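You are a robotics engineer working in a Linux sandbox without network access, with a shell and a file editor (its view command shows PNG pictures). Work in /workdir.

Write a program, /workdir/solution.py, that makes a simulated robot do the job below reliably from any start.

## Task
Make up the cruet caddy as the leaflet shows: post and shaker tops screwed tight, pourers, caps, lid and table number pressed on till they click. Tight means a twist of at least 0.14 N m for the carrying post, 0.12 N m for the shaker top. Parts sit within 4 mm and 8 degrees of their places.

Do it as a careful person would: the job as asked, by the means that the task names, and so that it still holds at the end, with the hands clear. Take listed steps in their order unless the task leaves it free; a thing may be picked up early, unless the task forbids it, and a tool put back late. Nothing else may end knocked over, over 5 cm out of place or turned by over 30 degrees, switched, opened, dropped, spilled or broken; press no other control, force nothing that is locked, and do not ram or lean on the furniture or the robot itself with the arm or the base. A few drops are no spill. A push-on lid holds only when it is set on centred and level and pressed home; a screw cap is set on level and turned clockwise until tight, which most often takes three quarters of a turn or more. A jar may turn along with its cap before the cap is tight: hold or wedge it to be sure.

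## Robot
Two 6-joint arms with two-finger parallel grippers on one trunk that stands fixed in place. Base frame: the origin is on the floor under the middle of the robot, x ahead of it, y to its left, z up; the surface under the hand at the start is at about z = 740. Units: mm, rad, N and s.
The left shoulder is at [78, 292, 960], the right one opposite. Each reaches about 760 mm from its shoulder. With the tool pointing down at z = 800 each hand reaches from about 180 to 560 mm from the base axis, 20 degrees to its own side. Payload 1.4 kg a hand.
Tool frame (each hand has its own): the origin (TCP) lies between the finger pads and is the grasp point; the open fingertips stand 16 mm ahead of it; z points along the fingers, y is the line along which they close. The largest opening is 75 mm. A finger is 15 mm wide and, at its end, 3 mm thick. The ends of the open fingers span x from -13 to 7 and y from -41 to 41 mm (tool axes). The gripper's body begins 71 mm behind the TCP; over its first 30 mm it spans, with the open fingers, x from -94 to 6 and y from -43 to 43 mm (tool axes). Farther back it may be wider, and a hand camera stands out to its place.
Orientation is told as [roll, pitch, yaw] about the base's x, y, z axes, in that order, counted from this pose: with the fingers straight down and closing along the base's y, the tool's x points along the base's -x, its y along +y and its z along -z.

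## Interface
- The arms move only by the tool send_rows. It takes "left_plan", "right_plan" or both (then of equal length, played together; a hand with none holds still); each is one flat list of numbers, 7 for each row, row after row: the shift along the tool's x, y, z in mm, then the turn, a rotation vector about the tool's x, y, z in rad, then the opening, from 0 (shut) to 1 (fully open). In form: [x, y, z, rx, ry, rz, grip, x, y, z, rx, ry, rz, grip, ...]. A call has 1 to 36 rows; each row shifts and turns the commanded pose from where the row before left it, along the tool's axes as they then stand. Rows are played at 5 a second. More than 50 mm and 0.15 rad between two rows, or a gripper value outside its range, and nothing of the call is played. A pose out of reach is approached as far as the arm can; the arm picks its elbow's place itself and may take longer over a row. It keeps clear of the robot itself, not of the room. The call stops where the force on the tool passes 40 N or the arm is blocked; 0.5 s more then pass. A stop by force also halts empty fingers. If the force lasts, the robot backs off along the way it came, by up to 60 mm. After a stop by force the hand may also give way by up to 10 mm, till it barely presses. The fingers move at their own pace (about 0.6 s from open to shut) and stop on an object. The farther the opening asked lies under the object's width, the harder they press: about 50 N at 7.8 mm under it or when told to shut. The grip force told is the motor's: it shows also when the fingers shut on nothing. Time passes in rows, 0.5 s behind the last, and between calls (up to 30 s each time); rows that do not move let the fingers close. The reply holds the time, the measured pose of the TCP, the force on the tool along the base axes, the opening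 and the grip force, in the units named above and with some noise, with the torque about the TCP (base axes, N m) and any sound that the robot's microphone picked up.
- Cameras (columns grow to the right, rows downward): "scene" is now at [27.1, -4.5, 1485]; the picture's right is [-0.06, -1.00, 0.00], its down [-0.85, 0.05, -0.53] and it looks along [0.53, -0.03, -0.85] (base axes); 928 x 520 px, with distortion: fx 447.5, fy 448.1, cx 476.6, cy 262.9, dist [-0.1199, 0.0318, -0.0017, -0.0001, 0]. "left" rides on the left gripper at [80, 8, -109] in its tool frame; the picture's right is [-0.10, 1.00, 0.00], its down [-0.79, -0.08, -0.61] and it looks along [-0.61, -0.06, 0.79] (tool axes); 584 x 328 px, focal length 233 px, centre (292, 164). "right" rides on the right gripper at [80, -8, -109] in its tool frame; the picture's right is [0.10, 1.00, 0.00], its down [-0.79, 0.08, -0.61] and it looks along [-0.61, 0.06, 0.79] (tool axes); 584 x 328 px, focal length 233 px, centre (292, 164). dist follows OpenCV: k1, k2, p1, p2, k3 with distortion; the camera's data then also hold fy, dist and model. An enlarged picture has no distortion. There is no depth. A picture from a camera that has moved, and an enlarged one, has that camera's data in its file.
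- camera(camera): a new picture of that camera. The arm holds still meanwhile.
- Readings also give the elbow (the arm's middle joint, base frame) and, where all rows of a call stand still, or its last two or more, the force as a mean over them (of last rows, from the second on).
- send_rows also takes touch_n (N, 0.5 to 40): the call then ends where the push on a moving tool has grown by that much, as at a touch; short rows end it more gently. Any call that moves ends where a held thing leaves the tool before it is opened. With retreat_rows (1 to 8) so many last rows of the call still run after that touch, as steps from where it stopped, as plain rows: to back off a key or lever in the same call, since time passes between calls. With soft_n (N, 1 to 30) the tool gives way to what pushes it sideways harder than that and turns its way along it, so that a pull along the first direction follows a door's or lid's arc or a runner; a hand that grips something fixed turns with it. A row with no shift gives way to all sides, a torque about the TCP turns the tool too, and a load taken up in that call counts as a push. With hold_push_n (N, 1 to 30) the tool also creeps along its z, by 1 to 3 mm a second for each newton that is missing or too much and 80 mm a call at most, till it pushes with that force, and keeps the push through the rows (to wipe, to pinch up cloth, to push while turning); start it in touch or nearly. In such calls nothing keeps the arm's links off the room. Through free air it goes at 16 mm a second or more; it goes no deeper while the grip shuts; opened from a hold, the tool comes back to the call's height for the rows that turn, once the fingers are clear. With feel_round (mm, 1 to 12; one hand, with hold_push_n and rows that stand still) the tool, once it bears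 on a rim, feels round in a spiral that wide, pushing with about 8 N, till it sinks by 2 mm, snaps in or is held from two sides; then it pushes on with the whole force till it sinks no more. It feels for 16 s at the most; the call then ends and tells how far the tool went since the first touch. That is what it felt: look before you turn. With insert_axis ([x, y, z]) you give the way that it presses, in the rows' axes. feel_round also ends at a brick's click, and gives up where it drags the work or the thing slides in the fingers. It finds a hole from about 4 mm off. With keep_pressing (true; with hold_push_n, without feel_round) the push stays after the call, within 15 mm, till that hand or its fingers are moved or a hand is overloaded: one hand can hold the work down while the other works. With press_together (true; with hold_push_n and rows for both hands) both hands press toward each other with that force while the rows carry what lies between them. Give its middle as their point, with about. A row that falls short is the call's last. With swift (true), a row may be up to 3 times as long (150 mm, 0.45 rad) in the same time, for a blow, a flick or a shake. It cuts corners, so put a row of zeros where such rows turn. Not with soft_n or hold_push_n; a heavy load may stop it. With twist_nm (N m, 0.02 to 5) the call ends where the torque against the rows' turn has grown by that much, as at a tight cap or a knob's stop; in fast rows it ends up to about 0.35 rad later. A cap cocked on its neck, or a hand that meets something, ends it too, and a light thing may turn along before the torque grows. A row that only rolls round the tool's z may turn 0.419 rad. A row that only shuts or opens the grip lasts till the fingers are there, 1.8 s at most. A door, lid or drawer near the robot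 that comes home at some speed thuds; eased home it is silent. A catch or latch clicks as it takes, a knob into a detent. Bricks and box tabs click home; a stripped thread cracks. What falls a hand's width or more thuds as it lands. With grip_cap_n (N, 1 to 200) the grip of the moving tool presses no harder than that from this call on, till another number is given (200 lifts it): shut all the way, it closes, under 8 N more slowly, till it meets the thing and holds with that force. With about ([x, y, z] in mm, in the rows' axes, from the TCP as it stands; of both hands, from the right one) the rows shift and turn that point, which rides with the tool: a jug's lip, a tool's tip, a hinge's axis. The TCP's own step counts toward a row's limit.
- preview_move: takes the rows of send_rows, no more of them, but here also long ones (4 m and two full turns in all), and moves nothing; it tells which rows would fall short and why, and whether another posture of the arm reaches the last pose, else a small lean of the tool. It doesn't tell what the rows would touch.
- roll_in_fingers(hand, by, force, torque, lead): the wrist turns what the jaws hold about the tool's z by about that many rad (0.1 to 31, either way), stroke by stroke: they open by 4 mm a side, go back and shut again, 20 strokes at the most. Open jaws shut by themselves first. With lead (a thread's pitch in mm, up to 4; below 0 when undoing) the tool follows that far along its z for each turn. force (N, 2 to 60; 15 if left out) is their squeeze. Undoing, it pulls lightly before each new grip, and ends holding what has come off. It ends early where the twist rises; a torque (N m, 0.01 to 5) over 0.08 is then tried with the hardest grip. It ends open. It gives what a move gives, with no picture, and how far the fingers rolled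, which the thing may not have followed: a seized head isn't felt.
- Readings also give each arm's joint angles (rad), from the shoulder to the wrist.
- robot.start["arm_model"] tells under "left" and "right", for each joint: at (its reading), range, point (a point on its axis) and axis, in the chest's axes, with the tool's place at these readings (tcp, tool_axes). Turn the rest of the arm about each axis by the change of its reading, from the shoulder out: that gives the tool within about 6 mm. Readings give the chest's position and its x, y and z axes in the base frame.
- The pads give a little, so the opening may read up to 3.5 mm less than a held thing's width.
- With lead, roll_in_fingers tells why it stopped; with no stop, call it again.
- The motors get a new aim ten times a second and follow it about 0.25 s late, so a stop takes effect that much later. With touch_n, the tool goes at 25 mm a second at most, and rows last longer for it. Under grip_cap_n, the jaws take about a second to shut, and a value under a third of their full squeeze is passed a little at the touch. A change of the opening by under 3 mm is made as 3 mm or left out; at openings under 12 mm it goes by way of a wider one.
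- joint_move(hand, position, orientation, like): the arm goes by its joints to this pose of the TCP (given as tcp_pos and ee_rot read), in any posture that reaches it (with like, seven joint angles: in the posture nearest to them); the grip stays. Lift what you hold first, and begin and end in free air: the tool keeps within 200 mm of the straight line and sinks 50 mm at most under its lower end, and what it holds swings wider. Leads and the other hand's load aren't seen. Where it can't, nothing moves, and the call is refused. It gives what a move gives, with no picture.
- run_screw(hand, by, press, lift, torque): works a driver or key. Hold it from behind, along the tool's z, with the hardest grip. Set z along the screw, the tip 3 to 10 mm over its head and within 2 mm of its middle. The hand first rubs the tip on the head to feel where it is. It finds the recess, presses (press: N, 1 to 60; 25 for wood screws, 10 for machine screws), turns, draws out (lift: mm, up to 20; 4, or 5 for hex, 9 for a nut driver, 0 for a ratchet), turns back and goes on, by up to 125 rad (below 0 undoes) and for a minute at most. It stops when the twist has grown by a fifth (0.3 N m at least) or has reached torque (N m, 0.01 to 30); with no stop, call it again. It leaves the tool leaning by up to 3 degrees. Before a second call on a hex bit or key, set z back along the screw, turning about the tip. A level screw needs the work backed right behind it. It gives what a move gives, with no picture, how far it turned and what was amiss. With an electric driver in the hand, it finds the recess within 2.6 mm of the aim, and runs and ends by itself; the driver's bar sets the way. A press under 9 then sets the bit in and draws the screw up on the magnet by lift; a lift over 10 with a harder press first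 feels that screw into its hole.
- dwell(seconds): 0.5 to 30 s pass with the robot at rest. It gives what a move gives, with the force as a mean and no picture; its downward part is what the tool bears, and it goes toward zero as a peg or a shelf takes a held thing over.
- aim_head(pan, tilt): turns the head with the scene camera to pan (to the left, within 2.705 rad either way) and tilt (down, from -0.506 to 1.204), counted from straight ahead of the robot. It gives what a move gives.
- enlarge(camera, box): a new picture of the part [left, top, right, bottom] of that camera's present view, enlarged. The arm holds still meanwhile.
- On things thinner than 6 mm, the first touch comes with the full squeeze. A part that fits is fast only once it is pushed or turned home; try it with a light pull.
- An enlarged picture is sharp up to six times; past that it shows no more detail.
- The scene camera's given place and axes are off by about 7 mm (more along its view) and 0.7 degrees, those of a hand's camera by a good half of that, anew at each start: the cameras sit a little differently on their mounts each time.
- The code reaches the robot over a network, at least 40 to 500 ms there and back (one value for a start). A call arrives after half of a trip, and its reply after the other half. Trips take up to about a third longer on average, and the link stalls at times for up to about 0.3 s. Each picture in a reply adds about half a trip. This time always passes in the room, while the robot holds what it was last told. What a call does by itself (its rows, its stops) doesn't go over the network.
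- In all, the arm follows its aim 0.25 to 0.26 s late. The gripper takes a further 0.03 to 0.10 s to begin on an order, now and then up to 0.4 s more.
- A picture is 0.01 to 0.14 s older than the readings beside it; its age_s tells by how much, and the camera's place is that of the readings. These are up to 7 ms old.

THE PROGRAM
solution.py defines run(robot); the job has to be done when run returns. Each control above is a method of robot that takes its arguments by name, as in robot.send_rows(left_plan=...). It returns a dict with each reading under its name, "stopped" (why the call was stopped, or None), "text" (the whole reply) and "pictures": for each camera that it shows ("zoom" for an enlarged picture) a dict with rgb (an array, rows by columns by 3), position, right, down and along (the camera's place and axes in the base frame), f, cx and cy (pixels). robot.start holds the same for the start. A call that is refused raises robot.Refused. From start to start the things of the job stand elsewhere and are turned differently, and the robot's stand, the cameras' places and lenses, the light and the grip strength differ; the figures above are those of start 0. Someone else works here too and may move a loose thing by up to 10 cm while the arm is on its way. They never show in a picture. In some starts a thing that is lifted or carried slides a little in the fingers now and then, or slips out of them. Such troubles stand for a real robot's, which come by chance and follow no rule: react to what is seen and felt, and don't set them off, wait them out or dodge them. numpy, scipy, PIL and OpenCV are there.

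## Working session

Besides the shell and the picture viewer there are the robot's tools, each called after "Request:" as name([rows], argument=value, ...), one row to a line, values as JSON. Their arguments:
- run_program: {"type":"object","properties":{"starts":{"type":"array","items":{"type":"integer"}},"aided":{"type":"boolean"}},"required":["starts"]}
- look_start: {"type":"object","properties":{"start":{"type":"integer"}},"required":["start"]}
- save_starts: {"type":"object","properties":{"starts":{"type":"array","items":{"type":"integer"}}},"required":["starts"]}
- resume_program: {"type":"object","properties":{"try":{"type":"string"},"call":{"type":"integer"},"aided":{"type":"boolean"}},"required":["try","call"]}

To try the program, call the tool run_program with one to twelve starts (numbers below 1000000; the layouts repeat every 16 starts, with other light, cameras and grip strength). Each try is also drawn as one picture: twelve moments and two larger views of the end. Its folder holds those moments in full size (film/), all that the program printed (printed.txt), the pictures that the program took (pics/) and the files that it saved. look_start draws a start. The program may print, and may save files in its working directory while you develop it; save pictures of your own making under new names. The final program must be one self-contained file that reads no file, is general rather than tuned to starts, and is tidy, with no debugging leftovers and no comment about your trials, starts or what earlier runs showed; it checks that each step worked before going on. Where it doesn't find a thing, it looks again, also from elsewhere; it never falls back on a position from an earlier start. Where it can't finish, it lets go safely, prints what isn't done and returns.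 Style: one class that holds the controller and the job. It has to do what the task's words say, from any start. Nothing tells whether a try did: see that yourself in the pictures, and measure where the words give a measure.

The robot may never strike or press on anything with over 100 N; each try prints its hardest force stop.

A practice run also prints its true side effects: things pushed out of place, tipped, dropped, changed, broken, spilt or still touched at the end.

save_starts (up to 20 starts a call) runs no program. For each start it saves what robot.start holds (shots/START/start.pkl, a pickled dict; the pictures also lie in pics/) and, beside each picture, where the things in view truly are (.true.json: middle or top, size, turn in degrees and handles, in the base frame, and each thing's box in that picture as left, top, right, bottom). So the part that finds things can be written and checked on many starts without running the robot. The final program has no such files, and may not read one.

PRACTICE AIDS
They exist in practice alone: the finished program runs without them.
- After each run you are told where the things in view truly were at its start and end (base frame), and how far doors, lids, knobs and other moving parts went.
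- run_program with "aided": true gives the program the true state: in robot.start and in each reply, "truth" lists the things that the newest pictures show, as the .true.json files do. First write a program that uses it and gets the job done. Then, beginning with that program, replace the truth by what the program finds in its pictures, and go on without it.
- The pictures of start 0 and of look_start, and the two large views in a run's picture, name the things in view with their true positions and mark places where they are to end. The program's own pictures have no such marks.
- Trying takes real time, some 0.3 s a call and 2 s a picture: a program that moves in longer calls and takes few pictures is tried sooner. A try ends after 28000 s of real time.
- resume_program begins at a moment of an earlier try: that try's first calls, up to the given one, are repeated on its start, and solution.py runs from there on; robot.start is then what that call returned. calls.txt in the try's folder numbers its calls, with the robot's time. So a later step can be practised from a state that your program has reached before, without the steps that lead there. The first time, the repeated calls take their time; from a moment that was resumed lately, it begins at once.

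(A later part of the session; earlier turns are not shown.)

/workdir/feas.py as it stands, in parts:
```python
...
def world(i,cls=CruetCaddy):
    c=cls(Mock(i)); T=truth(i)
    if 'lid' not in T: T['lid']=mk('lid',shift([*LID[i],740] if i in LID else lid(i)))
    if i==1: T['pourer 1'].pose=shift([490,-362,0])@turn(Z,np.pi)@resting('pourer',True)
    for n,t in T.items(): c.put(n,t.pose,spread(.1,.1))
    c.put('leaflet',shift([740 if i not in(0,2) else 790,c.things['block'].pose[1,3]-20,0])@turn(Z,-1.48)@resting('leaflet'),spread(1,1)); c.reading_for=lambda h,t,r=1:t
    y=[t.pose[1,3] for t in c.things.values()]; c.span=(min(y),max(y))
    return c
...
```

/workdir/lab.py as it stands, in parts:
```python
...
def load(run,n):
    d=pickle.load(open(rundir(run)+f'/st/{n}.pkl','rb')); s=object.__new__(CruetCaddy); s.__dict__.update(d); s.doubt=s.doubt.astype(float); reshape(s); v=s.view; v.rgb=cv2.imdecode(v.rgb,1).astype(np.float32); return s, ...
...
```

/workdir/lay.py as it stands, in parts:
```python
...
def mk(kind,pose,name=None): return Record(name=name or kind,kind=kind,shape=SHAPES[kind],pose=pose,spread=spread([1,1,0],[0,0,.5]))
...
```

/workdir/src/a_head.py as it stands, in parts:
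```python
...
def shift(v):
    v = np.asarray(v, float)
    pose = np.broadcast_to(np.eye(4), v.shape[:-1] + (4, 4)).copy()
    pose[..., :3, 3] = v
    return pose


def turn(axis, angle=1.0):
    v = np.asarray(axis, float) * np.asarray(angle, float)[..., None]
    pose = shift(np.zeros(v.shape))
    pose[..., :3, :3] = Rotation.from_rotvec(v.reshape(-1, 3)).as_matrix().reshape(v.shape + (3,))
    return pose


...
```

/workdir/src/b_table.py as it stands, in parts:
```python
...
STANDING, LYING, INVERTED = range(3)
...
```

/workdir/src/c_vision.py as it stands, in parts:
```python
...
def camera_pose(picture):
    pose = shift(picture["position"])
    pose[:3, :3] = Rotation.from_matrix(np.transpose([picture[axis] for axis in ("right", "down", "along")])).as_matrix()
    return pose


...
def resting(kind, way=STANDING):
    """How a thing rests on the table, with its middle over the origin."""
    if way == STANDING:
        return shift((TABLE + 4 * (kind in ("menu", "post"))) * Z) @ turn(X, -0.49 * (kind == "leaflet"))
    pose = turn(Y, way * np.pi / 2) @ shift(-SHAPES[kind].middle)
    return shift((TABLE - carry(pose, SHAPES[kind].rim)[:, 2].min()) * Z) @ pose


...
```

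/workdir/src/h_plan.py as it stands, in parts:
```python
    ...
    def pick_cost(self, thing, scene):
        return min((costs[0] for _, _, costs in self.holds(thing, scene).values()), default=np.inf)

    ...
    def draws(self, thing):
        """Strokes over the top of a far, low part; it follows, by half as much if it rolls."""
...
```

```bash
cd /workdir && cat src/d_arm.py | sed -n 1,190p; cat lay.py
```

```text
# ---------------------------------------------------------------------------------------------
# The arms: joint angles, how the true hand strays from its readings, and what it would touch.
# ---------------------------------------------------------------------------------------------
SIDES = {"left": 1, "right": -1}
OTHER = {"left": "right", "right": "left"}
FULL_STRETCH = 514.0
LOWEST = np.array([-2.58, -1.3, 0.0, -1.53, 0.04, -2.05])
HIGHEST = np.array([2.58, 2.05, 3.05, 1.53, 3.10, 2.05])
KNUCKLE = np.array([-44, 0, -166.3])
HAND_CORNERS = np.array([(x, y, -76, 47) for x in (-81, -7) for y in (-33, 33)]
                        + [(0, -35, 8, 34), (0, 35, 8, 34), (85, 0, -122, 41), (*KNUCKLE, 59)])
FINGERTIP = 16.0
PINCH = 8 * Z
FULLY_OPEN = 75.0
COMPLIANCE = 1e-3 / np.array([88, 250, 250, 10.6, 10.5, 10])
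FLEX = 0.5
FRICTION = np.array([0.07, 0.19, 0.21, 0.35, 0.26, 0.35]) * DEG
ROW_WEIGHTS = np.array([1, 1, 1, 150, 150, 150.0])


def arm_base(side):
    return np.array([60.0, 300.0 * side, 960.0])


def parked_tool(side):
    return shift(arm_base(side)) @ turn(Z, 75 * DEG * side) @ shift([270, 0, 40]) @ DOWN


def read_tool(reply, hand):
    pose = shift(reply[hand + "_tcp_pos"])
    pose[:3, :3] = Rotation.from_euler("xyz", reply[hand + "_ee_rot"]).as_matrix()
    return pose @ DOWN


def posture(side, tool):
    """Joint angles, axes and pivots for tool poses."""
    tool_x, tool_z = tool[..., :3, 0], tool[..., :3, 2]
    knuckle = carry(tool, KNUCKLE)
    radial = unit((knuckle - arm_base(side)) * [1, 1, 0])
    across = np.cross(Z, radial)
    swing = np.arcsin(np.clip(np.sum(tool_z * across, -1), -1, 1))
    pitch = np.arctan2(np.sum(tool_z * radial, -1), -tool_z[..., 2])[..., None]
    hinge = np.cos(pitch) * radial + np.sin(pitch) * Z
    roll = np.arctan2(np.sum(np.cross(hinge, tool_x) * tool_z, -1), -np.sum(hinge * tool_x, -1))
    wrist = knuckle - 74 * (np.sin(pitch) * radial - np.cos(pitch) * Z)
    shoulder = arm_base(side) + 20 * radial
    out, up = np.sum((wrist - shoulder) * radial, -1), wrist[..., 2] - shoulder[..., 2]
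    upper, fore = 264.0, np.hypot(245, 60)
    bend = np.arccos(np.clip((out ** 2 + up ** 2 - upper ** 2 - fore ** 2) / (2 * upper * fore), -1, 1))
    lean = np.arctan2(out, up) - np.arctan2(fore * np.sin(bend), upper + fore * np.cos(bend))
    bend = bend + np.arctan2(60, 245)
    elbow = shoulder + upper * (np.sin(lean)[..., None] * radial + np.cos(lean)[..., None] * Z)
    angles = np.stack([-heading(radial), lean, bend, np.pi - pitch[..., 0] - lean - bend, np.pi / 2 + swing, roll], -1)
    return Record(angles=angles, stretch=np.hypot(out, up),
                  axes=np.stack([Z + 0 * across, across, across, across, hinge, tool_z], -2),
                  pivots=np.stack([shoulder - 20 * radial, shoulder, elbow, wrist, knuckle, knuckle], -2))


def bent(side, tools, changes):
    """The tool poses after turns about the joints' axes."""
    arm = posture(side, tools)
    for joint in reversed(range(6)):
        pivots = arm.pivots[..., joint, :]
        tools = shift(pivots) @ turn(arm.axes[..., joint, :], changes[..., joint]) @ shift(-pivots) @ tools
    return tools


def leads_for_push(side, tools, point, force):
    """How far each soft joint must aim ahead for a point of the tool to push with a force."""
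    arm = posture(side, tools)
    return COMPLIANCE * (np.cross(arm.axes, carry(tools, point)[..., None, :] - arm.pivots) @ force)


def signed_distance(offsets):
    """Distance to a box or a cylinder, from how far a point lies beyond each pair of its faces."""
    return np.linalg.norm(np.maximum(offsets, 0), axis=-1) + np.minimum(offsets.max(-1), 0)


def leeway(side, readings):
    """How far the joints are from their limits, or at 100 mm a rad, the hand from full reach and from the body."""
    arm = posture(side, readings)
    x, y, z = np.moveaxis(carry(readings, HAND_CORNERS[:, :3]), -1, 0)
    trunk = signed_distance(np.stack([x - 150, np.abs(y) - 430, z - 870], -1))
    base = signed_distance(np.stack([np.hypot(x - 60, y - 300 * side) - 60, z - 1040], -1))
    gap = np.minimum((np.minimum(trunk, base) - HAND_CORNERS[:, 3]).min(-1), FULL_STRETCH - arm.stretch)
    return np.minimum(np.minimum(arm.angles - LOWEST, HIGHEST - arm.angles).min(-1), gap / 100)


def overstretch(side, readings):
    """How many mm the hand may stray because the elbow is nearly straight."""
    return np.maximum(posture(side, readings).stretch - 497, 0) ** 2 / 40


def awkwardness(side, readings):
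    """How little a posture is liked: near a limit, with the wrist swung aside, or overstretched."""
    sway = posture(side, readings).angles[..., 4] - np.pi / 2
    return 0.4 / np.clip(leeway(side, readings) + 0.03, 0.03, 0.4) - 1 + 0.5 * sway ** 2 + 3 * overstretch(side, readings)


def within_reach(side, aims):
    """The aims, each drawn back toward the shoulder where it would straighten the elbow."""
    arm = posture(side, aims)
    line = unit(arm.pivots[..., 3, :] - arm.pivots[..., 1, :])
    return shift(line * np.minimum(FULL_STRETCH - arm.stretch, 0)[..., None]) @ aims


STRAY_SIZES = np.r_[[2.5 * DEG] * 6, [12] * 3, [0.9 * DEG] * 3, [1.5] * 3, [0.4 * DEG] * 3, [0.8 * DEG] * 3]


def stray_slopes(side, tool):
    """The tool's step for each of an arm's errors: joint zeros, the base's pose, the tool's, and sag."""
    arm = posture(side, tool)
    tip = tool[..., None, :3, 3]
    joints = np.concatenate([np.cross(arm.axes, tip - arm.pivots), arm.axes], -1)
    own, outer = np.swapaxes(tool[..., :3, :3], -1, -2), np.broadcast_to(np.eye(3), tool.shape[:-2] + (3, 3))
    base_turns = np.concatenate([np.cross(outer, tip - arm_base(side)), outer], -1)
    load = np.cross(arm.axes, tip - 100 * own[..., 2:, :] - 44 * own[..., :1, :] - arm.pivots)[..., 2:] / 200
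    rows = [joints, np.concatenate([outer, 0 * outer], -1), base_turns, np.concatenate([own, 0 * own], -1),
            np.concatenate([0 * own, own], -1), (joints * load)[..., 2:5, :]]
    return np.swapaxes(np.concatenate(rows, -2), -1, -2)


def finger_section(z):
    """A finger's far edge, inner face and outer face at z, in the tool's frame with the jaws shut."""
    return (np.interp(z, (-57, -50, -35, 16), (-94, -82, -54, -5.5)), np.interp(z, (-55, 10), (3.5, 0)),
            np.interp(z, (-52, -12, 16), (25.5, 7.9, 3.2)))


def finger_balls():
    balls = []
    for z in (14.7, 11.5, 8, 3, -3, -10, -18, -27, -37, -48, -58):
        far, inner, outer = finger_section(z)
        radius = (outer - inner) / 2
        count = int(np.ceil((6.5 - far) / max(2 * radius, 5)))
        balls += [(x, inner + radius, z, radius) for x in np.linspace(far + radius, 6.5 - radius, count)]
    return np.array(balls)


FINGER_EDGES = [((5.55, 3.28, 14.5), (5.7, 7.75, -11.24)), ((5.7, 7.75, -11.24), (5.97, 14.45, -28)),
                ((5, 0, 15.87), (-5.34, 0, 15.87)), ((-5.34, 0, 15.87), (-19.8, 0.07, 0)),
                ((5.6, 0.2, 15.7), (5.8, 2.4, 15.7))]
FINGER_BALLS = finger_balls()
BODY_BALLS = np.array(
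    [(x, y, -76, 14) for x in np.linspace(-81, -7, 4) for y in np.linspace(-33, 33, 4)]
    + [(-44, 0, z, 32) for z in (-105, -135, -165)] + [(-79, 0, -102, 19)]
    + [(x, 0, -124, 8) for x in range(-5, 70, 14)] + [(85, y, -122, 14) for y in (-8, 8)]
    + [(x, y, z, 4.5) for x, z in ((96.3, -123.5), (86, -113), (84, -132)) for y in (-17.5, 0, 17.5)], float)
HAND_BALLS = np.concatenate([FINGER_BALLS, FINGER_BALLS * [1, -1, 1, 1], BODY_BALLS])
BALL_SIDES = np.repeat([1, -1, 0], [len(FINGER_BALLS), len(FINGER_BALLS), len(BODY_BALLS)])


def hand_balls(tools, openings):
    """Centres of the hand's balls at each tool pose."""
    half_gaps = tools[:, :3, 1] * np.reshape(openings, (-1, 1)) / 2
    return carry(tools, HAND_BALLS[:, :3]) + BALL_SIDES[:, None] * half_gaps[:, None]


def hand_shape(opening):
    """The fingers and the palm, as they stand in the way of a view."""
    hulls = [[(x, way * (opening / 2 + y), z) for z in levels for far, *faces in [finger_section(z)]
              for x in (far + 0.3, 5.4) for y in faces] for way in (-1, 1) for levels in ((16, -12), (-12, -52, -70))]
    lines = [[(x, way * (opening / 2 + y), z) for x, y, z in line] for way in (-1, 1) for line in FINGER_EDGES]
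    return changed(make_shape(hulls=hulls, lines=lines), middle=np.zeros(3))


def shape_balls(shape):
    """Balls that fill a shape."""
    balls = []
    for low, high in shape.boxes:
        radius = max((high - low).min() / 2, 3)
        steps = [np.linspace(a + min(radius, (b - a) / 2), b - min(radius, (b - a) / 2), int((b - a) / 18) + 1)
                 for a, b in zip(low, high)]
        balls += [(*point, radius) for point in np.stack(np.meshgrid(*steps), -1).reshape(-1, 3)]
    for r0, z0, r1, z1 in shape.cones[shape.cones[:, 3] > shape.cones[:, 1] + 3]:
        radius = max(r0, r1)
        inset = min(radius, (z1 - z0) / 2)
        balls += [(0, 0, z, radius) for z in np.linspace(z0 + inset, z1 - inset, int((z1 - z0) / 12) + 1)]
    return np.array(balls)


def distance_to(shape, points):
    """Distance from points, given in the shape's frame, to the shape."""
    offsets = [np.abs(points - (low + high) / 2) - (high - low) / 2 for low, high in shape.boxes]
    radial = np.hypot(points[:, 0], points[:, 1])
    for r0, z0, r1, z1 in shape.cones[shape.cones[:, 3] > shape.cones[:, 1]]:
        offsets.append(np.stack([radial - max(r0, r1), np.abs(points[:, 2] - (z0 + z1) / 2) - (z1 - z0) / 2], -1))
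    return np.min([signed_distance(offset) for offset in offsets], 0)


def gap_to(things, centres, radii, enough=40.0):
from dev import *
import json
KIND={'cruet caddy block':'block','ceramic oil cruet':'oil','ceramic vinegar cruet':'vinegar','salt shaker':'salt','pepper shaker':'pepper','toothpick pot':'pot','napkin pack':'napkins','tapas menu':'menu','carrying post':'post','table number':'number','steel pourer':'pourer','pourer cap':'cap','shaker top':'top','toothpick pot lid':'lid'}
def mk(kind,pose,name=None): return Record(name=name or kind,kind=kind,shape=SHAPES[kind],pose=pose,spread=spread([1,1,0],[0,0,.5]))
def from_truth(TT):
    T={}
    for t in TT:
        if t['name'] not in KIND: continue
        k=KIND[t['name']]; S=SHAPES[k]; c=np.array(t['centre']); R=turn(Z,t['yaw']*DEG)
        if t['tilt']>45: P=shift(c)@R@turn(Y,np.pi/2)@shift(-S.height/2*Z)
        else: P=shift([*c[:2],t['foot_top_z'][0]])@R
        n=k if k not in('pourer','cap','top') else k+(' 1' if k+' 1' not in T else ' 2')
        T[n]=mk(k,P,n)
    if 'post' in T: T['stand']=mk('stand',T['post'].pose@shift([-55,0,-4]))
    if 'menu' in T: T['holder']=mk('holder',T['menu'].pose@shift([0,0,-4]))
    return T
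def truth(i):
    T={}
    for c in ['scene','left','right']:
        for t in json.load(open(f'/workdir/shots/{i}/pics/000_{c}.true.json'))['things']: T[(t['name'],tuple(t['centre']))]=t
    return from_truth(T.values())
def lid(i):
    p=pickle.load(open(f'/workdir/shots/{i}/start.pkl','rb'))['pictures']['scene']; a=p['rgb'].astype(float)
    m=(a[...,2]>1.8*a[...,0])&(a[...,2]>1.4*a[...,1])&(a[...,2]>70); n,l,st,c=cv2.connectedComponentsWithStats(m.astype(np.uint8)); k=1+st[1:,4].argmax()
    u=cv2.undistortPoints(c[k][None,None],np.array([[p['f'],0,p['cx']],[0,p['fy'],p['cy']],[0,0,1]]),p['dist'])[0,0]*p['f']+[p['cx'],p['cy']]
    return on_level(mkview(p),u,756)-16*Z
```

View /workdir/tmp/a.png

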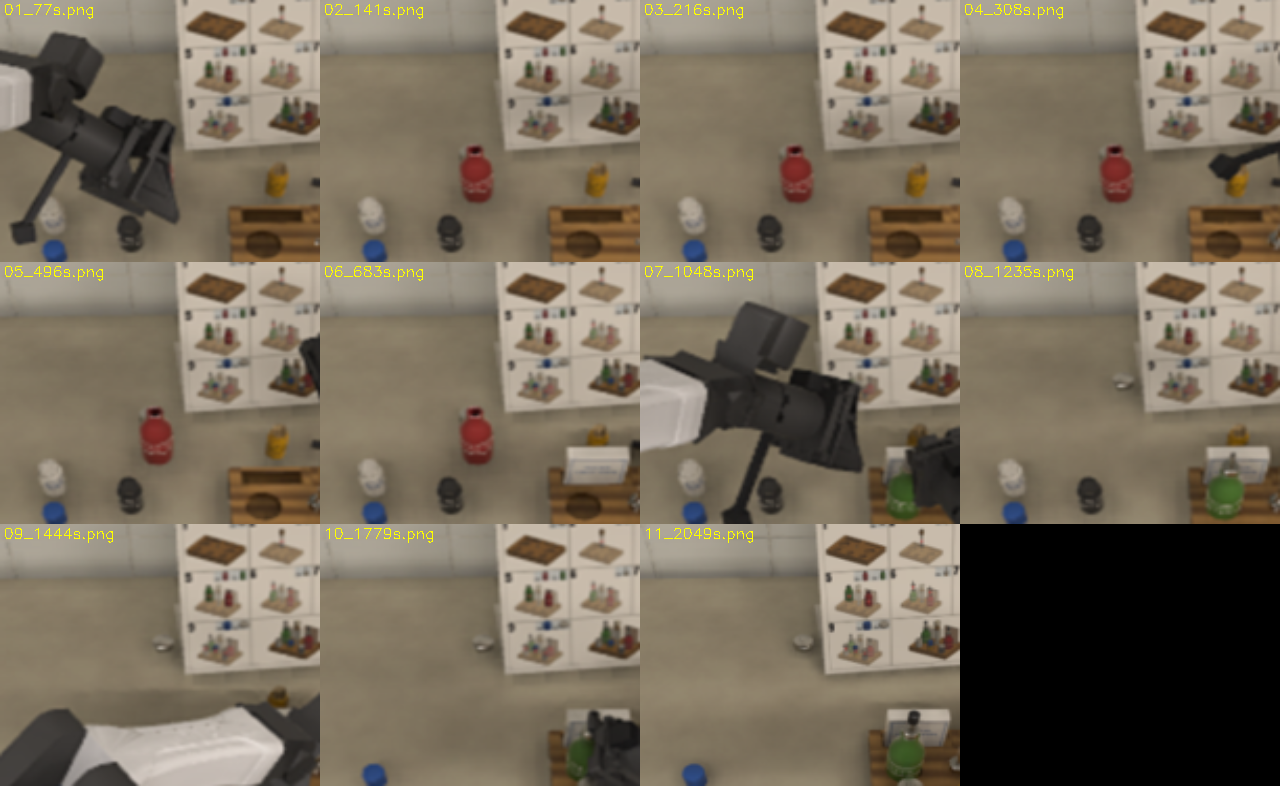

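```bash
cd /workdir && cat runs/063_start103/pics/994_zoom.json | head -c 700; echo; cat > tmp/track.py <<'EOF'
import sys,glob,json,cv2,numpy as np
run=glob.glob(f'/workdir/runs/{sys.argv[1].replace("_","_start")}')[0]; P=np.array(eval(sys.argv[2]),float); t0,t1=map(float,sys.argv[3:5]); R=float(sys.argv[5]) if len(sys.argv)>5 else 90
N=int(sys.argv[6]) if len(sys.argv)>6 else 24
T={int(l.split()[0]):float(l.split()[1]) for l in open(run+'/calls.txt')}
ims=[]
for f in sorted(glob.glob(run+'/pics/*.json'),key=lambda f:int(f.split('/')[-1].split('_')[0])):
    n=int(f.split('/')[-1].split('_')[0])
    if not t0<=T.get(n,0)<=t1: continue
    j=json.load(open(f)); d=P-j['position']; z=d@j['along']
    if z<40: continue
    u=np.array([d@j['right'],d@j['down']])/z*j['f']+[j['cx'],j['cy']]; im=cv2.imread(f[:-4]+'png'); h,w=im.shape[:2]
    if not(0<u[0]<w and 0<u[1]<h): continue
    s=110/(R/z*j['f']); M=np.array([[s,0,110-s*u[0]],[0,s,110-s*u[1]]]); c=cv2.warpAffine(im,M,(220,220),flags=cv2.INTER_AREA)
    cv2.putText(c,f'{n} {T[n]:.0f}s z{z:.0f}',(3,14),0,.5,(0,255,255)); ims.append(c)
print(len(ims)); ims=[ims[int(i)] for i in np.unique(np.linspace(0,len(ims)-1,N).astype(int))]; ims+=[ims[0]*0]*(-len(ims)%6)
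cv2.imwrite('/workdir/tmp/a.png',np.vstack([np.hstack(ims[i:i+6]) for i in range(0,len(ims),6)]))
EOF
./py tmp/track.py 063_103 "[715,40,750]" 680 1240 110 30
```

```text
{"position": [370.3, 75.8, 909.7], "right": [-0.5613, 0.8276, -0.011], "down": [0.739, 0.507, 0.4438], "along": [0.3729, 0.2409, -0.8961], "f": 659.7, "cx": 302.2, "cy": 240.8, "age_s": 0.027}
52
```

View /workdir/tmp/a.png

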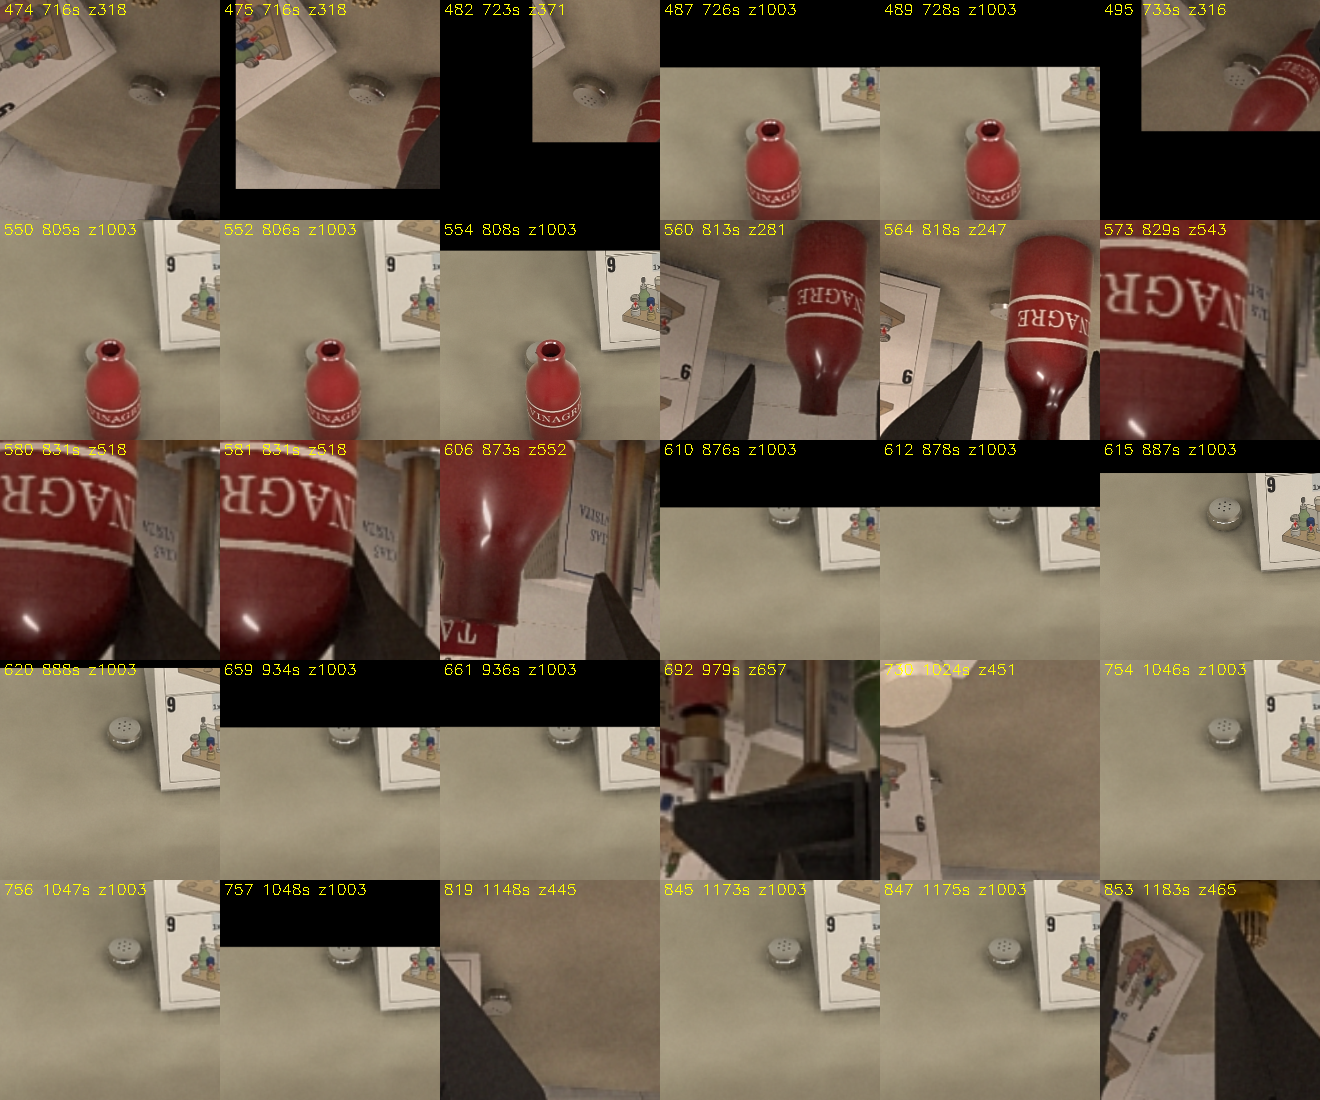

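```bash
cd /workdir && cat map.py why.py; sed -n 1,130p src/e_grasp.py; sed -n 1,40p mock.py
```

```text
from feas import *
def draw_map(things,k=.5,title=''):
    im=np.full((int(900*k),int(1400*k),3),255,np.uint8); px=lambda P:(np.c_[700-P[...,1].ravel(),900-P[...,0].ravel()]*k).astype(np.int32)
    for sd in(1,-1): cv2.circle(im,tuple(px(arm_base(sd))[0].tolist()),int(705*k),(200,200,255))
    for n,t in things.items():
        for part in t.shape.skin: cv2.polylines(im,[cv2.convexHull(px(carry(t.pose,part)))],True,(90,90,90))
        c=px(carry(t.pose,t.shape.middle))[0]; cv2.putText(im,n[:4]+n[-1]*(' ' in n),(int(c[0])+6,int(c[1])-6),0,.38,(0,0,200))
        if n=='block': cv2.circle(im,tuple(px(carry(t.pose,np.array([57.6,61,0.])))[0].tolist()),4,(255,0,0),-1)
        if t.kind in('cap','pourer'): cv2.line(im,*[tuple(p) for p in px(carry(t.pose,np.array([[0,0,0],[0,0,60.]]))).tolist()],(0,160,0))
    cv2.putText(im,title,(5,20),0,.7,(0,0,0)); return im[:int(760*k)]
if __name__=='__main__': grid([draw_map(world(int(i)).things,.6,i) for i in sys.argv[1:]],2)
from feas import *
def why(c,hand,t,poses,G,play,scene,top=4):
    tools=poses@G; op=np.broadcast_to(girth(t.shape,G)+play,tools.shape[:-2]).ravel(); zs=np.broadcast_to(carry(G,PINCH)[...,2],tools.shape[:-2]).ravel()
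    T=tools.reshape(-1,4,4); lw=np.minimum(leeway(SIDES[hand],T),leeway(SIDES[hand],shift(25*Z)@T))
    obs=[o for o in scene.values() if o.name!=t.name]
    g=np.min([clearance(SIDES[hand],shift(u*Z)@T@shift(-b*Z),op,obs) for u,b in((0,0),(25,0),(25,40))],0)
    sc=np.minimum(lw*100-1,g-1.5)
    for i in np.argsort(-sc)[:top]:
        who=min(obs,key=lambda o:min(gap_to([o],*arm_balls(SIDES[hand],(shift(u*Z)@T[i]@shift(-b*Z))[None],op[i]))[0] for u,b in((0,0),(25,0),(25,40)))).name
        P=posture(SIDES[hand],T[i]); print(' ',hand,np.unravel_index(i,tools.shape[:-2]),f'z{zs[i]:.0f} lw {lw[i]*100:.1f} gap {g[i]:.1f} {who} tilt {np.degrees(np.arccos(-T[i,2,2])):.0f} st {P.stretch:.0f}',P.angles)
if __name__=='__main__':
  for i,n,early in((8,'cap 1',1),(6,'pourer 1',0)):
    c=world(i); A=list(sum(STEPS,())); S=c.things if early else c.foresee(A[:A.index(n)]); t=S[n]; print(i,n,early)
    for h in SIDES: why(c,h,t,t.pose,grasp_choices(t)[2],18,S,3)
  for k in GRIPS:
    if k not in('menu','napkins'):
      G=standing_grasps(k)[0]; L=lying_grasps(mk(k,resting(k,True)))[0]; print(k,len(G),'/',12*len(GRIPS[k]),np.unique(girth(SHAPES[k],G)),len(L),'/',24*len(GRIPS[k]),np.unique(girth(SHAPES[k],L)))
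  print(len(flat_grasps('menu')[0]),len(flat_grasps('napkins')[0]))
# ---------------------------------------------------------------------------------------------
# Grasps: tool poses in a part's own frame, each with a cost that says how little it is liked.
# ---------------------------------------------------------------------------------------------
SPINS = turn(Z, np.arange(36) * 10 * DEG)
NO_SPIN = np.eye(4)[None]


def is_turned(thing):
    return len(thing.shape.cones) > 0


def is_upright(thing):
    return thing.pose[2, 2] > 0.8


def way_of(pose):
    """The way to rest that a pose is nearest to."""
    return STANDING if pose[2, 2] > 0.8 else LYING if pose[2, 2] > -0.8 else INVERTED


def leaning_tool(tilt):
    """The tool pointing down, then leant so that it points along x and its camera sinks."""
    return turn(Y, -tilt) @ DOWN


def girth(shape, grasps):
    """How wide a part is between the pads."""
    if not len(shape.cones):
        return np.full(grasps.shape[:-2], np.ptp(shape.rim[:, 1]))
    r0, z0, r1, z1 = shape.cones.T
    heights = np.clip(carry(grasps, PINCH)[..., 2:], 0, shape.height)
    near = (np.maximum(z0, z1) > heights - 3) & (np.minimum(z0, z1) < heights + 3)
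    return 2 * np.where(near, np.maximum(r0, r1), 0).max(-1)


def sound_grasps(kind, grasps, costs):
    """Those of the grasps, with their costs, in which only the pads touch the part."""
    grasps, part = np.array(grasps), Record(pose=np.eye(4), shape=SHAPES[kind])
    sound = gap_to([part], hand_balls(grasps, girth(part.shape, grasps)), HAND_BALLS[:, 3]) > -2.5
    return grasps[sound], np.array(costs)[sound]


def standing_grasps(kind):
    grasps, costs = [], []
    for (height, depth, cost), tilt in product(GRIPS[kind], (0, 10, 20, 30, 40, 48, 54, 60, 68, 76, -15, -30)):
        if height > np.hypot(depth, 6.5):
            grasps.append(shift(height * Z) @ leaning_tool(tilt * DEG) @ shift((depth - FINGERTIP) * Z))
            costs.append((tilt / 35) ** 2 + cost)
    return sound_grasps(kind, grasps, costs)


def pressing_poses(height):
    """Tool poses with the fingertips' lowest edge at a height on a part's axis, that edge's middle, and their costs."""
    tilts = np.array([0, 10, 20, 30, 38, 46, 54, -10, -20]) * DEG
    edges = np.outer(6 * np.sign(tilts), X) + FINGERTIP * Z
    return shift(height * Z) @ leaning_tool(tilts) @ shift(-edges), edges, (tilts / 0.4) ** 2


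def flat_grasps(kind):
    grasps, costs = [], []
    for (height, depth, cost), tilt, along in product(GRIPS[kind], (0, 15, 30, 45, 60, 75, 88, -15, -30, -45, -60),
                                                      (0, -15, -33, 15, 33)):
        if along * tilt <= 0 and (cost == 0 or abs(along) == 33 or tilt == 0):
            grip = shift([along, 0, height]) @ leaning_tool(tilt * DEG) @ shift((depth - FINGERTIP) * Z)
            grasps += [grip, turn(Z, np.pi) @ grip]
            costs += [(tilt / 45) ** 2 + (along / 28) ** 2 + cost] * 2
    return sound_grasps(kind, grasps, costs)


def lying_grasps(thing):
    """Grasps from above, with the fingertips just off the table and short of the part's underside."""
    radius = thing.shape.rim[:, 0].max()
    rise = min(radius - 1.5 - 2 * (radius > 10), 10)
    tilts = np.array([0, 10, 20, 30, 40, 46, 50, 53, -10, -20, -28, -34]) * DEG
    grasps, costs = [], []
    for (height, _, cost), tilt, end in product(GRIPS[thing.kind], tilts, (0, np.pi)):
        down = np.array([np.sin(tilt), 0, np.cos(tilt)])
        corner = np.array([6.25 * np.clip(tilt / 0.5, -1, 1), 0, FINGERTIP])
        pinch = corner - (rise - (6.25 * abs(down[0]) - corner[0] * down[0])) * down
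        facing = shift(carry(thing.pose, height * Z)) @ turn(Z, heading(thing.pose[:3, 2]) + end)
        grasps.append(inverse(thing.pose) @ facing @ leaning_tool(tilt) @ shift(-pinch))
        costs.append((tilt / 0.7) ** 2 + cost)
    return sound_grasps(thing.kind, grasps, costs)


def shoving_tools(side, spot):
    """Tool poses in many attitudes, with the shut fingertips' lowest point at a spot, and their costs."""
    sways, tilts, rolls = np.array(list(product((-24, -12, 0, 12, 24), (0, 20, 35, 45, 52, 58, 63, 68), range(-108, 109, 27)))).T * DEG
    tools = turn(Z, heading(spot - arm_base(side)) + sways) @ leaning_tool(tilts) @ turn(Z, rolls) @ shift(-13 * Z)
    lowest = (hand_balls(tools, 0.0)[..., 2] - HAND_BALLS[:, 3])[:, HAND_BALLS[:, 2] > 0].min(1)
    return shift(spot - np.outer(lowest, Z)) @ tools, (tilts / 0.7) ** 2


def thickest(thing):
    """The middles of the balls that fill a thing's thickest piece, and their radius."""
    balls = shape_balls(thing.shape)
    return carry(thing.pose, balls[balls[:, 3] == balls[:, 3].max(), :3]), balls[:, 3].max()


def first_touch(tools, thing, way):
    """How far the shut hand goes along a way till it meets a thing's thickest piece, and how squarely (0 to 1)."""
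    centres, radius = thickest(thing)
    offsets = (centres[:, None] - hand_balls(tools, 0.0)[:, None]).reshape(len(tools), -1, 3)
    sums, along = np.tile(HAND_BALLS[:, 3] + radius, len(centres)), offsets @ way
    depths = np.sqrt(np.maximum(sums ** 2 + along ** 2 - np.sum(offsets ** 2, -1), 0)) * (along > 0)
    runs = np.where(depths > 0, along - depths, 99)
    return runs.min(1), (depths / sums)[np.arange(len(tools)), runs.argmin(1)]


def grasp_choices(thing):
    """A resting thing's grasps and their costs; for each, the poses from which closing leads to it, and theirs.

    A standing turned part is the same from all sides. Other things turn a little to meet the pads.
    """
    if is_turned(thing) and way_of(thing.pose) != LYING:
        grasps, costs = standing_grasps(thing.kind)
        grasps = grasps if is_upright(thing) else end_for_end(thing.shape) @ grasps
        return grasps, costs, SPINS[None] @ grasps[:, None], np.zeros((len(grasps), len(SPINS)))
    if is_turned(thing):
        grasps, costs = lying_grasps(thing)
        skews, middles = np.array([0, 12, -12, 22, -22, 32, -32, 42, -42]) * DEG, shift(carry(grasps, PINCH) * Z)[:, None]
        picks = middles @ turn(thing.pose[2, :3], skews) @ inverse(middles) @ grasps[:, None]
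        return grasps, costs, picks, np.tile((skews / 0.22) ** 2, (len(grasps), 1))
    grasps, costs = flat_grasps(thing.kind)
    skews = np.array([0, 7, -7, 13, -13, 20, -20]) * DEG
    picks = grasps[:, None] @ shift(PINCH) @ turn(X, skews) @ shift(-PINCH)
    leans = np.outer(np.hypot(grasps[:, 0, 0], grasps[:, 1, 0]), skews)
    return grasps, costs, picks, np.where(np.abs(leans) < 14 * DEG, (leans / 0.1) ** 2 + (skews / 0.22) ** 2, np.inf)


"""kinematic stand-in for the robot: blank pictures, checks row limits. python3 mock.py START runs solution.py"""
from dev import *
import os,runpy
class Mock:
    class Refused(Exception): pass
    def __init__(s,i):
        s.start=pickle.load(open(f'/workdir/shots/{i}/start.pkl','rb')); s.T={h:read_tool(s.start,h) for h in SIDES}; s.w={h:75. for h in SIDES}; s.t=0; s.n=0
        s.M={h:inverse(s.T[h])@camera_pose(s.start['pictures'][h]) for h in SIDES}; s.scene=camera_pose(s.start['pictures']['scene'])
    def reply(s):
        r=dict(stopped=None,text='',clock=s.t); s.n+=1
        for h in SIDES:
            r.update({h+'_tcp_pos':s.T[h][:3,3].tolist(),h+'_ee_rot':Rotation.from_matrix((s.T[h]@DOWN)[:3,:3]).as_euler('xyz').tolist(),h+'_width':s.w[h],h+'_force':[0,0,0],h+'_mean force':[0,0,0],h+'_torque':[0,0,0],h+'_grip_force':0})
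        return r
    def send_rows(s,left_plan=None,right_plan=None,**k):
        for h,p in(('left',left_plan),('right',right_plan)):
            if p is None: continue
            assert all(type(x) is float for x in p); p=np.reshape(p,(-1,7)); assert 1<=len(p)<=36; s.t+=.2*len(p)+.5
            for r in p:
                assert np.linalg.norm(r[:3])<=50 and np.linalg.norm(r[3:6])<=.15 and 0<=r[6]<=1,r
                s.T[h]=s.T[h]@nudged(np.eye(4),r[:6]); s.w[h]=75*r[6]
                if leeway(SIDES[h],s.T[h])<-.03: s.bad=getattr(s,'bad',{}); s.bad.setdefault(s.n,posture(SIDES[h],s.T[h]).angles.round(2))
        return s.reply()
    def dwell(s,seconds): return s.reply()
    def aim_head(s,pan,tilt): return s.reply()
    def pic(s,c,box=None):
        p=dict(s.start['pictures'][c]); P=s.scene if c=='scene' else s.T[c]@s.M[c]; H,W=p['rgb'].shape[:2]
        p.update(position=P[:3,3],right=P[:3,0],down=P[:3,1],along=P[:3,2],rgb=p['rgb']*0+128)
        if box:
            assert 0<=box[0]<box[2]<=W and 0<=box[1]<box[3]<=H,box
            z=W/(box[2]-box[0]); p.update(f=p['f']*z,cx=(p['cx']-box[0])*z,cy=(p['cy']-box[1])*z); p.pop('dist',0)
        return p
    def camera(s,camera): return dict(pictures={camera:s.pic(camera)},text='')
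    def enlarge(s,camera,box): return dict(pictures={'zoom':s.pic(camera,box)},text='')
if __name__=='__main__':
    i=int(sys.argv[1]); d=f'/workdir/tmp/mock_start{i}'; os.makedirs(d,exist_ok=True); os.chdir(d); os.environ['MOCK']='1'
    m=Mock(i); t=time.time(); runpy.run_path('/workdir/solution.py')['run'](m); print('mock ok',m.n,m.t,time.time()-t)
```

```bash
cd /workdir && cat feas.py | head -30; cat > tmp/far.py <<'EOF'
from feas import *
c=world(7)
c.things={}
for kind,way in(('top',STANDING),('lid',STANDING),('number',STANDING),('cap',LYING),('pourer',LYING),('salt',STANDING),('pot',STANDING),('oil',STANDING),('napkins',STANDING)):
    name=kind+(' 1' if kind in('top','cap','pourer') else ''); out=[]
    for d in range(690,800,10):
        P=shift([60+d,300,0])@turn(Z,0.7)@resting(kind,way); t=mk(kind,P,name); t.hand=None; t.base=None; t.rest=P; t.lead=np.inf; c.things={name:t}
        p=c.pick_cost(t,c.things); dr=min([m.cost for m in c.draws(t)],default=np.inf); out.append(f'{d}:{p:.0f}/{dr:.0f}')
    print(kind,' '.join(out))
EOF
./py tmp/far.py; grep -h "MOVED" runs/*/log.txt | awk '{print}' | sort -u | head -60
```

```text
from lay import *
from mock import Mock
LID={2:(749,254),14:(560,210)}
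def world(i,cls=CruetCaddy):
    c=cls(Mock(i)); T=truth(i)
    if 'lid' not in T: T['lid']=mk('lid',shift([*LID[i],740] if i in LID else lid(i)))
    if i==1: T['pourer 1'].pose=shift([490,-362,0])@turn(Z,np.pi)@resting('pourer',True)
    for n,t in T.items(): c.put(n,t.pose,spread(.1,.1))
    c.put('leaflet',shift([740 if i not in(0,2) else 790,c.things['block'].pose[1,3]-20,0])@turn(Z,-1.48)@resting('leaflet'),spread(1,1)); c.reading_for=lambda h,t,r=1:t
    y=[t.pose[1,3] for t in c.things.values()]; c.span=(min(y),max(y))
    return c
if __name__=='__main__':
  for i in map(int,sys.argv[1:]):
    c=world(i); o=[]; t0=time.time(); done=[]
    for n in sum(STEPS,()):
        if n not in c.things: continue
        S=c.foresee(done,c.things); m=c.best_move(n,S); done.append(n)
        if m.cost>9:
            t=S[n]; H=c.holds(t,S); 
            o.append(f"{n}:{m.cost:.0f}{getattr(m,'to','-')[0]}(pick {' '.join(f'{h[0]}{v[2][0]:.0f}' for h,v in H.items())})".replace('inf','-'))
    print(i,f'{time.time()-t0:.0f}s',' '.join(o),flush=True)
top 690:6/6 700:12/7 710:inf/9 720:inf/11 730:inf/26 740:inf/43 750:inf/54 760:inf/76 770:inf/inf 780:inf/inf 790:inf/inf
lid 690:4/6 700:13/7 710:inf/8 720:inf/11 730:inf/34 740:inf/47 750:inf/60 760:inf/inf 770:inf/inf 780:inf/inf 790:inf/inf
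number 690:5/6 700:13/7 710:inf/9 720:inf/11 730:inf/33 740:inf/45 750:inf/58 760:inf/inf 770:inf/inf 780:inf/inf 790:inf/inf
cap 690:12/9 700:20/11 710:inf/14 720:inf/23 730:inf/38 740:inf/48 750:inf/64 760:inf/inf 770:inf/inf 780:inf/inf 790:inf/inf
pourer 690:7/7 700:12/8 710:30/9 720:inf/12 730:inf/22 740:inf/37 750:inf/48 760:inf/67 770:inf/inf 780:inf/inf 790:inf/inf
salt 690:3/inf 700:3/inf 710:4/inf 720:18/inf 730:inf/inf 740:inf/inf 750:inf/inf 760:inf/inf 770:inf/inf 780:inf/inf 790:inf/inf
pot 690:3/14 700:3/16 710:5/19 720:18/34 730:inf/inf 740:inf/inf 750:inf/inf 760:inf/inf 770:inf/inf 780:inf/inf 790:inf/inf
oil 690:3/inf 700:4/inf 710:4/inf 720:4/inf 730:8/inf 740:10/inf 750:12/inf 760:27/inf 770:inf/inf 780:inf/inf 790:inf/inf
napkins 690:4/inf 700:5/inf 710:6/inf 720:9/inf 730:10/inf 740:13/inf 750:19/inf 760:inf/inf 770:inf/inf 780:inf/inf 790:inf/inf
  #1047 s MOVED pepper [5.5 -35.5 -0.  -0.  -0.  -6.1]
  #1123 r MOVED cap 1 [3.  -6.1 -13.5 -9.3  2.7 -0.1]
  #1161 s MOVED top 1 [34.8 -26.4  0.  0.  -0.  0.8]
  #1166 r MOVED menu [0.1 0.  0.1 -0.2 -4.6 -6.3]
  #1168 s MOVED salt [-27.2 -13.8 -0.  0.  -0.1 -3. ]
  #118 s MOVED block [0.1  2.8  0.  0.  0. -10.4]
  #123 r MOVED pourer 2 [15.6 -1.8 -0. -0. -0. 14.7]
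  #1236 s MOVED top 1 [5.3 -25.2  0.  0.  -0.  4.7]
  #1246 s MOVED top 1 [ 1.4  1.6 -18.3 -179.1  -0.5  0. ]
  #1273 s MOVED holder [12.3 -4.6 -0.1 -0.1  0.6 -17.8]
  #1339 s MOVED pepper [0.5 -0.6  0.6 -12.8 -0.3 -0.4]
  #1339 s MOVED pepper [0.5 -0.7  0.5 -12.8 -0.3 -0.4]
  #1342 s MOVED napkins [1.7 10.9 14.2 14.1 -5.5 -2.9]
  #1343 s MOVED top 1 [-0.9 12.7 -0.9 -14.5 -1.6 -9.8]
  #1345 l MOVED napkins [3.9 -4.5 -5.2 -0.7 5.4 -1.3]
  #1346 s MOVED napkins [3.6 4.9 4.6 0.6 -9.4 -0.1]
  #1347 l MOVED cap 1 [0.3 11.1 3.4 14.6 25. -2.3]
  #1349 l MOVED napkins [-5.2 -0.3 -3.4 -0.1 5.6 4.7]
  #1352 s MOVED top 2 [40.6 -31.7  0.  0.  0.  -0.4]
  #1370 r MOVED pepper [0.4 -0.  1.1 -12.1 -0.6 -0. ]
  #1391 r MOVED vinegar [5.4 3.8 -3.9 4.2 -5.6 0. ]
  #1402 l MOVED top 1 [4.7 5. -3.6 -5.1 4.6 4.8]
  #1422 r MOVED menu [0.5 -0.6 -2.3 5.9 5.1 4. ]
  #1509 r MOVED top 1 [-2.9 1.2 1. -1.2 -6.4 -1.2]
  #1525 r MOVED top 1 [-2.  0.7 0.1 0.1 -7.2 -0.1]
  #1530 s MOVED top 2 [-4.6  0.3 -0.5 -10.2 -29.3  0.4]
  #1535 s MOVED cap 2 [11.1 52.5 -0.  0. -0. 29.2]
  #1538 s MOVED pourer 1 [-1.4 12.9 0. -0. -0.  3.6]
  #1539 s MOVED pepper [1.9 -2.2  0.8 -18.7 -4.3 -2.1]
  #1631 s MOVED cap 1 [-10.5 25.4 -0.  0.  -0.  1.1]
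  #1668 s MOVED lid [-50.1 -30.  31. -178.9  -8.3  -0.1]
  #1698 s MOVED top 1 [-11.  11.4 -5.2 -17.5 -13.6 -4.3]
  #1701 l MOVED top 1 [-1.6 -0.3 2.3 -1.7 2.8 7.7]
  #1705 r MOVED top 1 [1.9 -1.3 -0.9 1.  4.1 7.3]
  #1712 s MOVED top 2 [-20.7 -22.3  0.  0.  0.  10.6]
  #1729 s MOVED cap 2 [-40.2  6.8 -0.  0.  0. 155.3]
  #1772 s MOVED top 1 [-0.5 15.3  0.4 -17.  -0.7  6.4]
  #1785 l MOVED pepper [0.9 -0.4  2. -17.2 -4.8 -0.3]
  #1801 s MOVED pepper [3.9 -0.6  2.6 -14.9 -5.  0. ]
  #1832 r MOVED pepper [6.7  1.6  1.6 -19.9 -2.1  4.5]
  #1874 r MOVED pepper [3.8  0.9  3.4 -16.4 -8.  0.8]
  #1885 r MOVED top 2 [3.2 2.2 0.8 -9.7 3.5 0.2]
  #1890 r MOVED top 2 [-1.5 -2.2 3.3 2.5 -5.9 1. ]
  #1949 s MOVED pepper [4.1 -0.1  2.8 -15.3 -5.5  0.3]
  #201 l MOVED post [-10.9  1.5  0.9  0.7  5.3  0. ]
  #2056 l MOVED top 1 [9.8 13.5 -4.8 -22.4 19.2 -3.1]
  #2070 r MOVED vinegar [-2.2 -0.4 -0.3 -0. -7.2 1. ]
  #2108 l MOVED top 1 [-1.  6.9  1.3 -18.  -4.4  0. ]
  #2121 l MOVED pepper [1.2 -1.9  2.1 -11.3 -4.4  0.1]
  #2126 s MOVED top 2 [15.4 -17.8 -0.  0.1  0.  10. ]
  #2137 s MOVED pepper [4.1 -0.1  2.3 -14.2 -4.9  0. ]
  #2156 s MOVED top 1 [4.4 -17.1  0.4 21.9  8.7  0.4]
  #2168 l MOVED pepper [1.3 -0.7  2.6 -17.  -6.1  0.1]
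  #2174 s MOVED top 2 [-5.  2.9 -2.2 -13.3 -30.  3.8]
  #2186 s MOVED top 1 [2.6 -11.7 -0.1 13.9  5.3  3. ]
  #2198 r MOVED pepper [1.2  0.  3.8 -14.7 -5.8  0.5]
  #2213 s MOVED pepper [4.  -0.5  2.7 -15.1 -4.9  0. ]
  #2232 s MOVED top 1 [5.3 -21.1  1.4 23.7  8.9 -0.4]
  #224 l MOVED post [-13.3  1.9  1.5  1.  6.5 -0.2]
  #224 s MOVED number [22.4  24.5  24.6 -179.  -0.8  -0.1]
```

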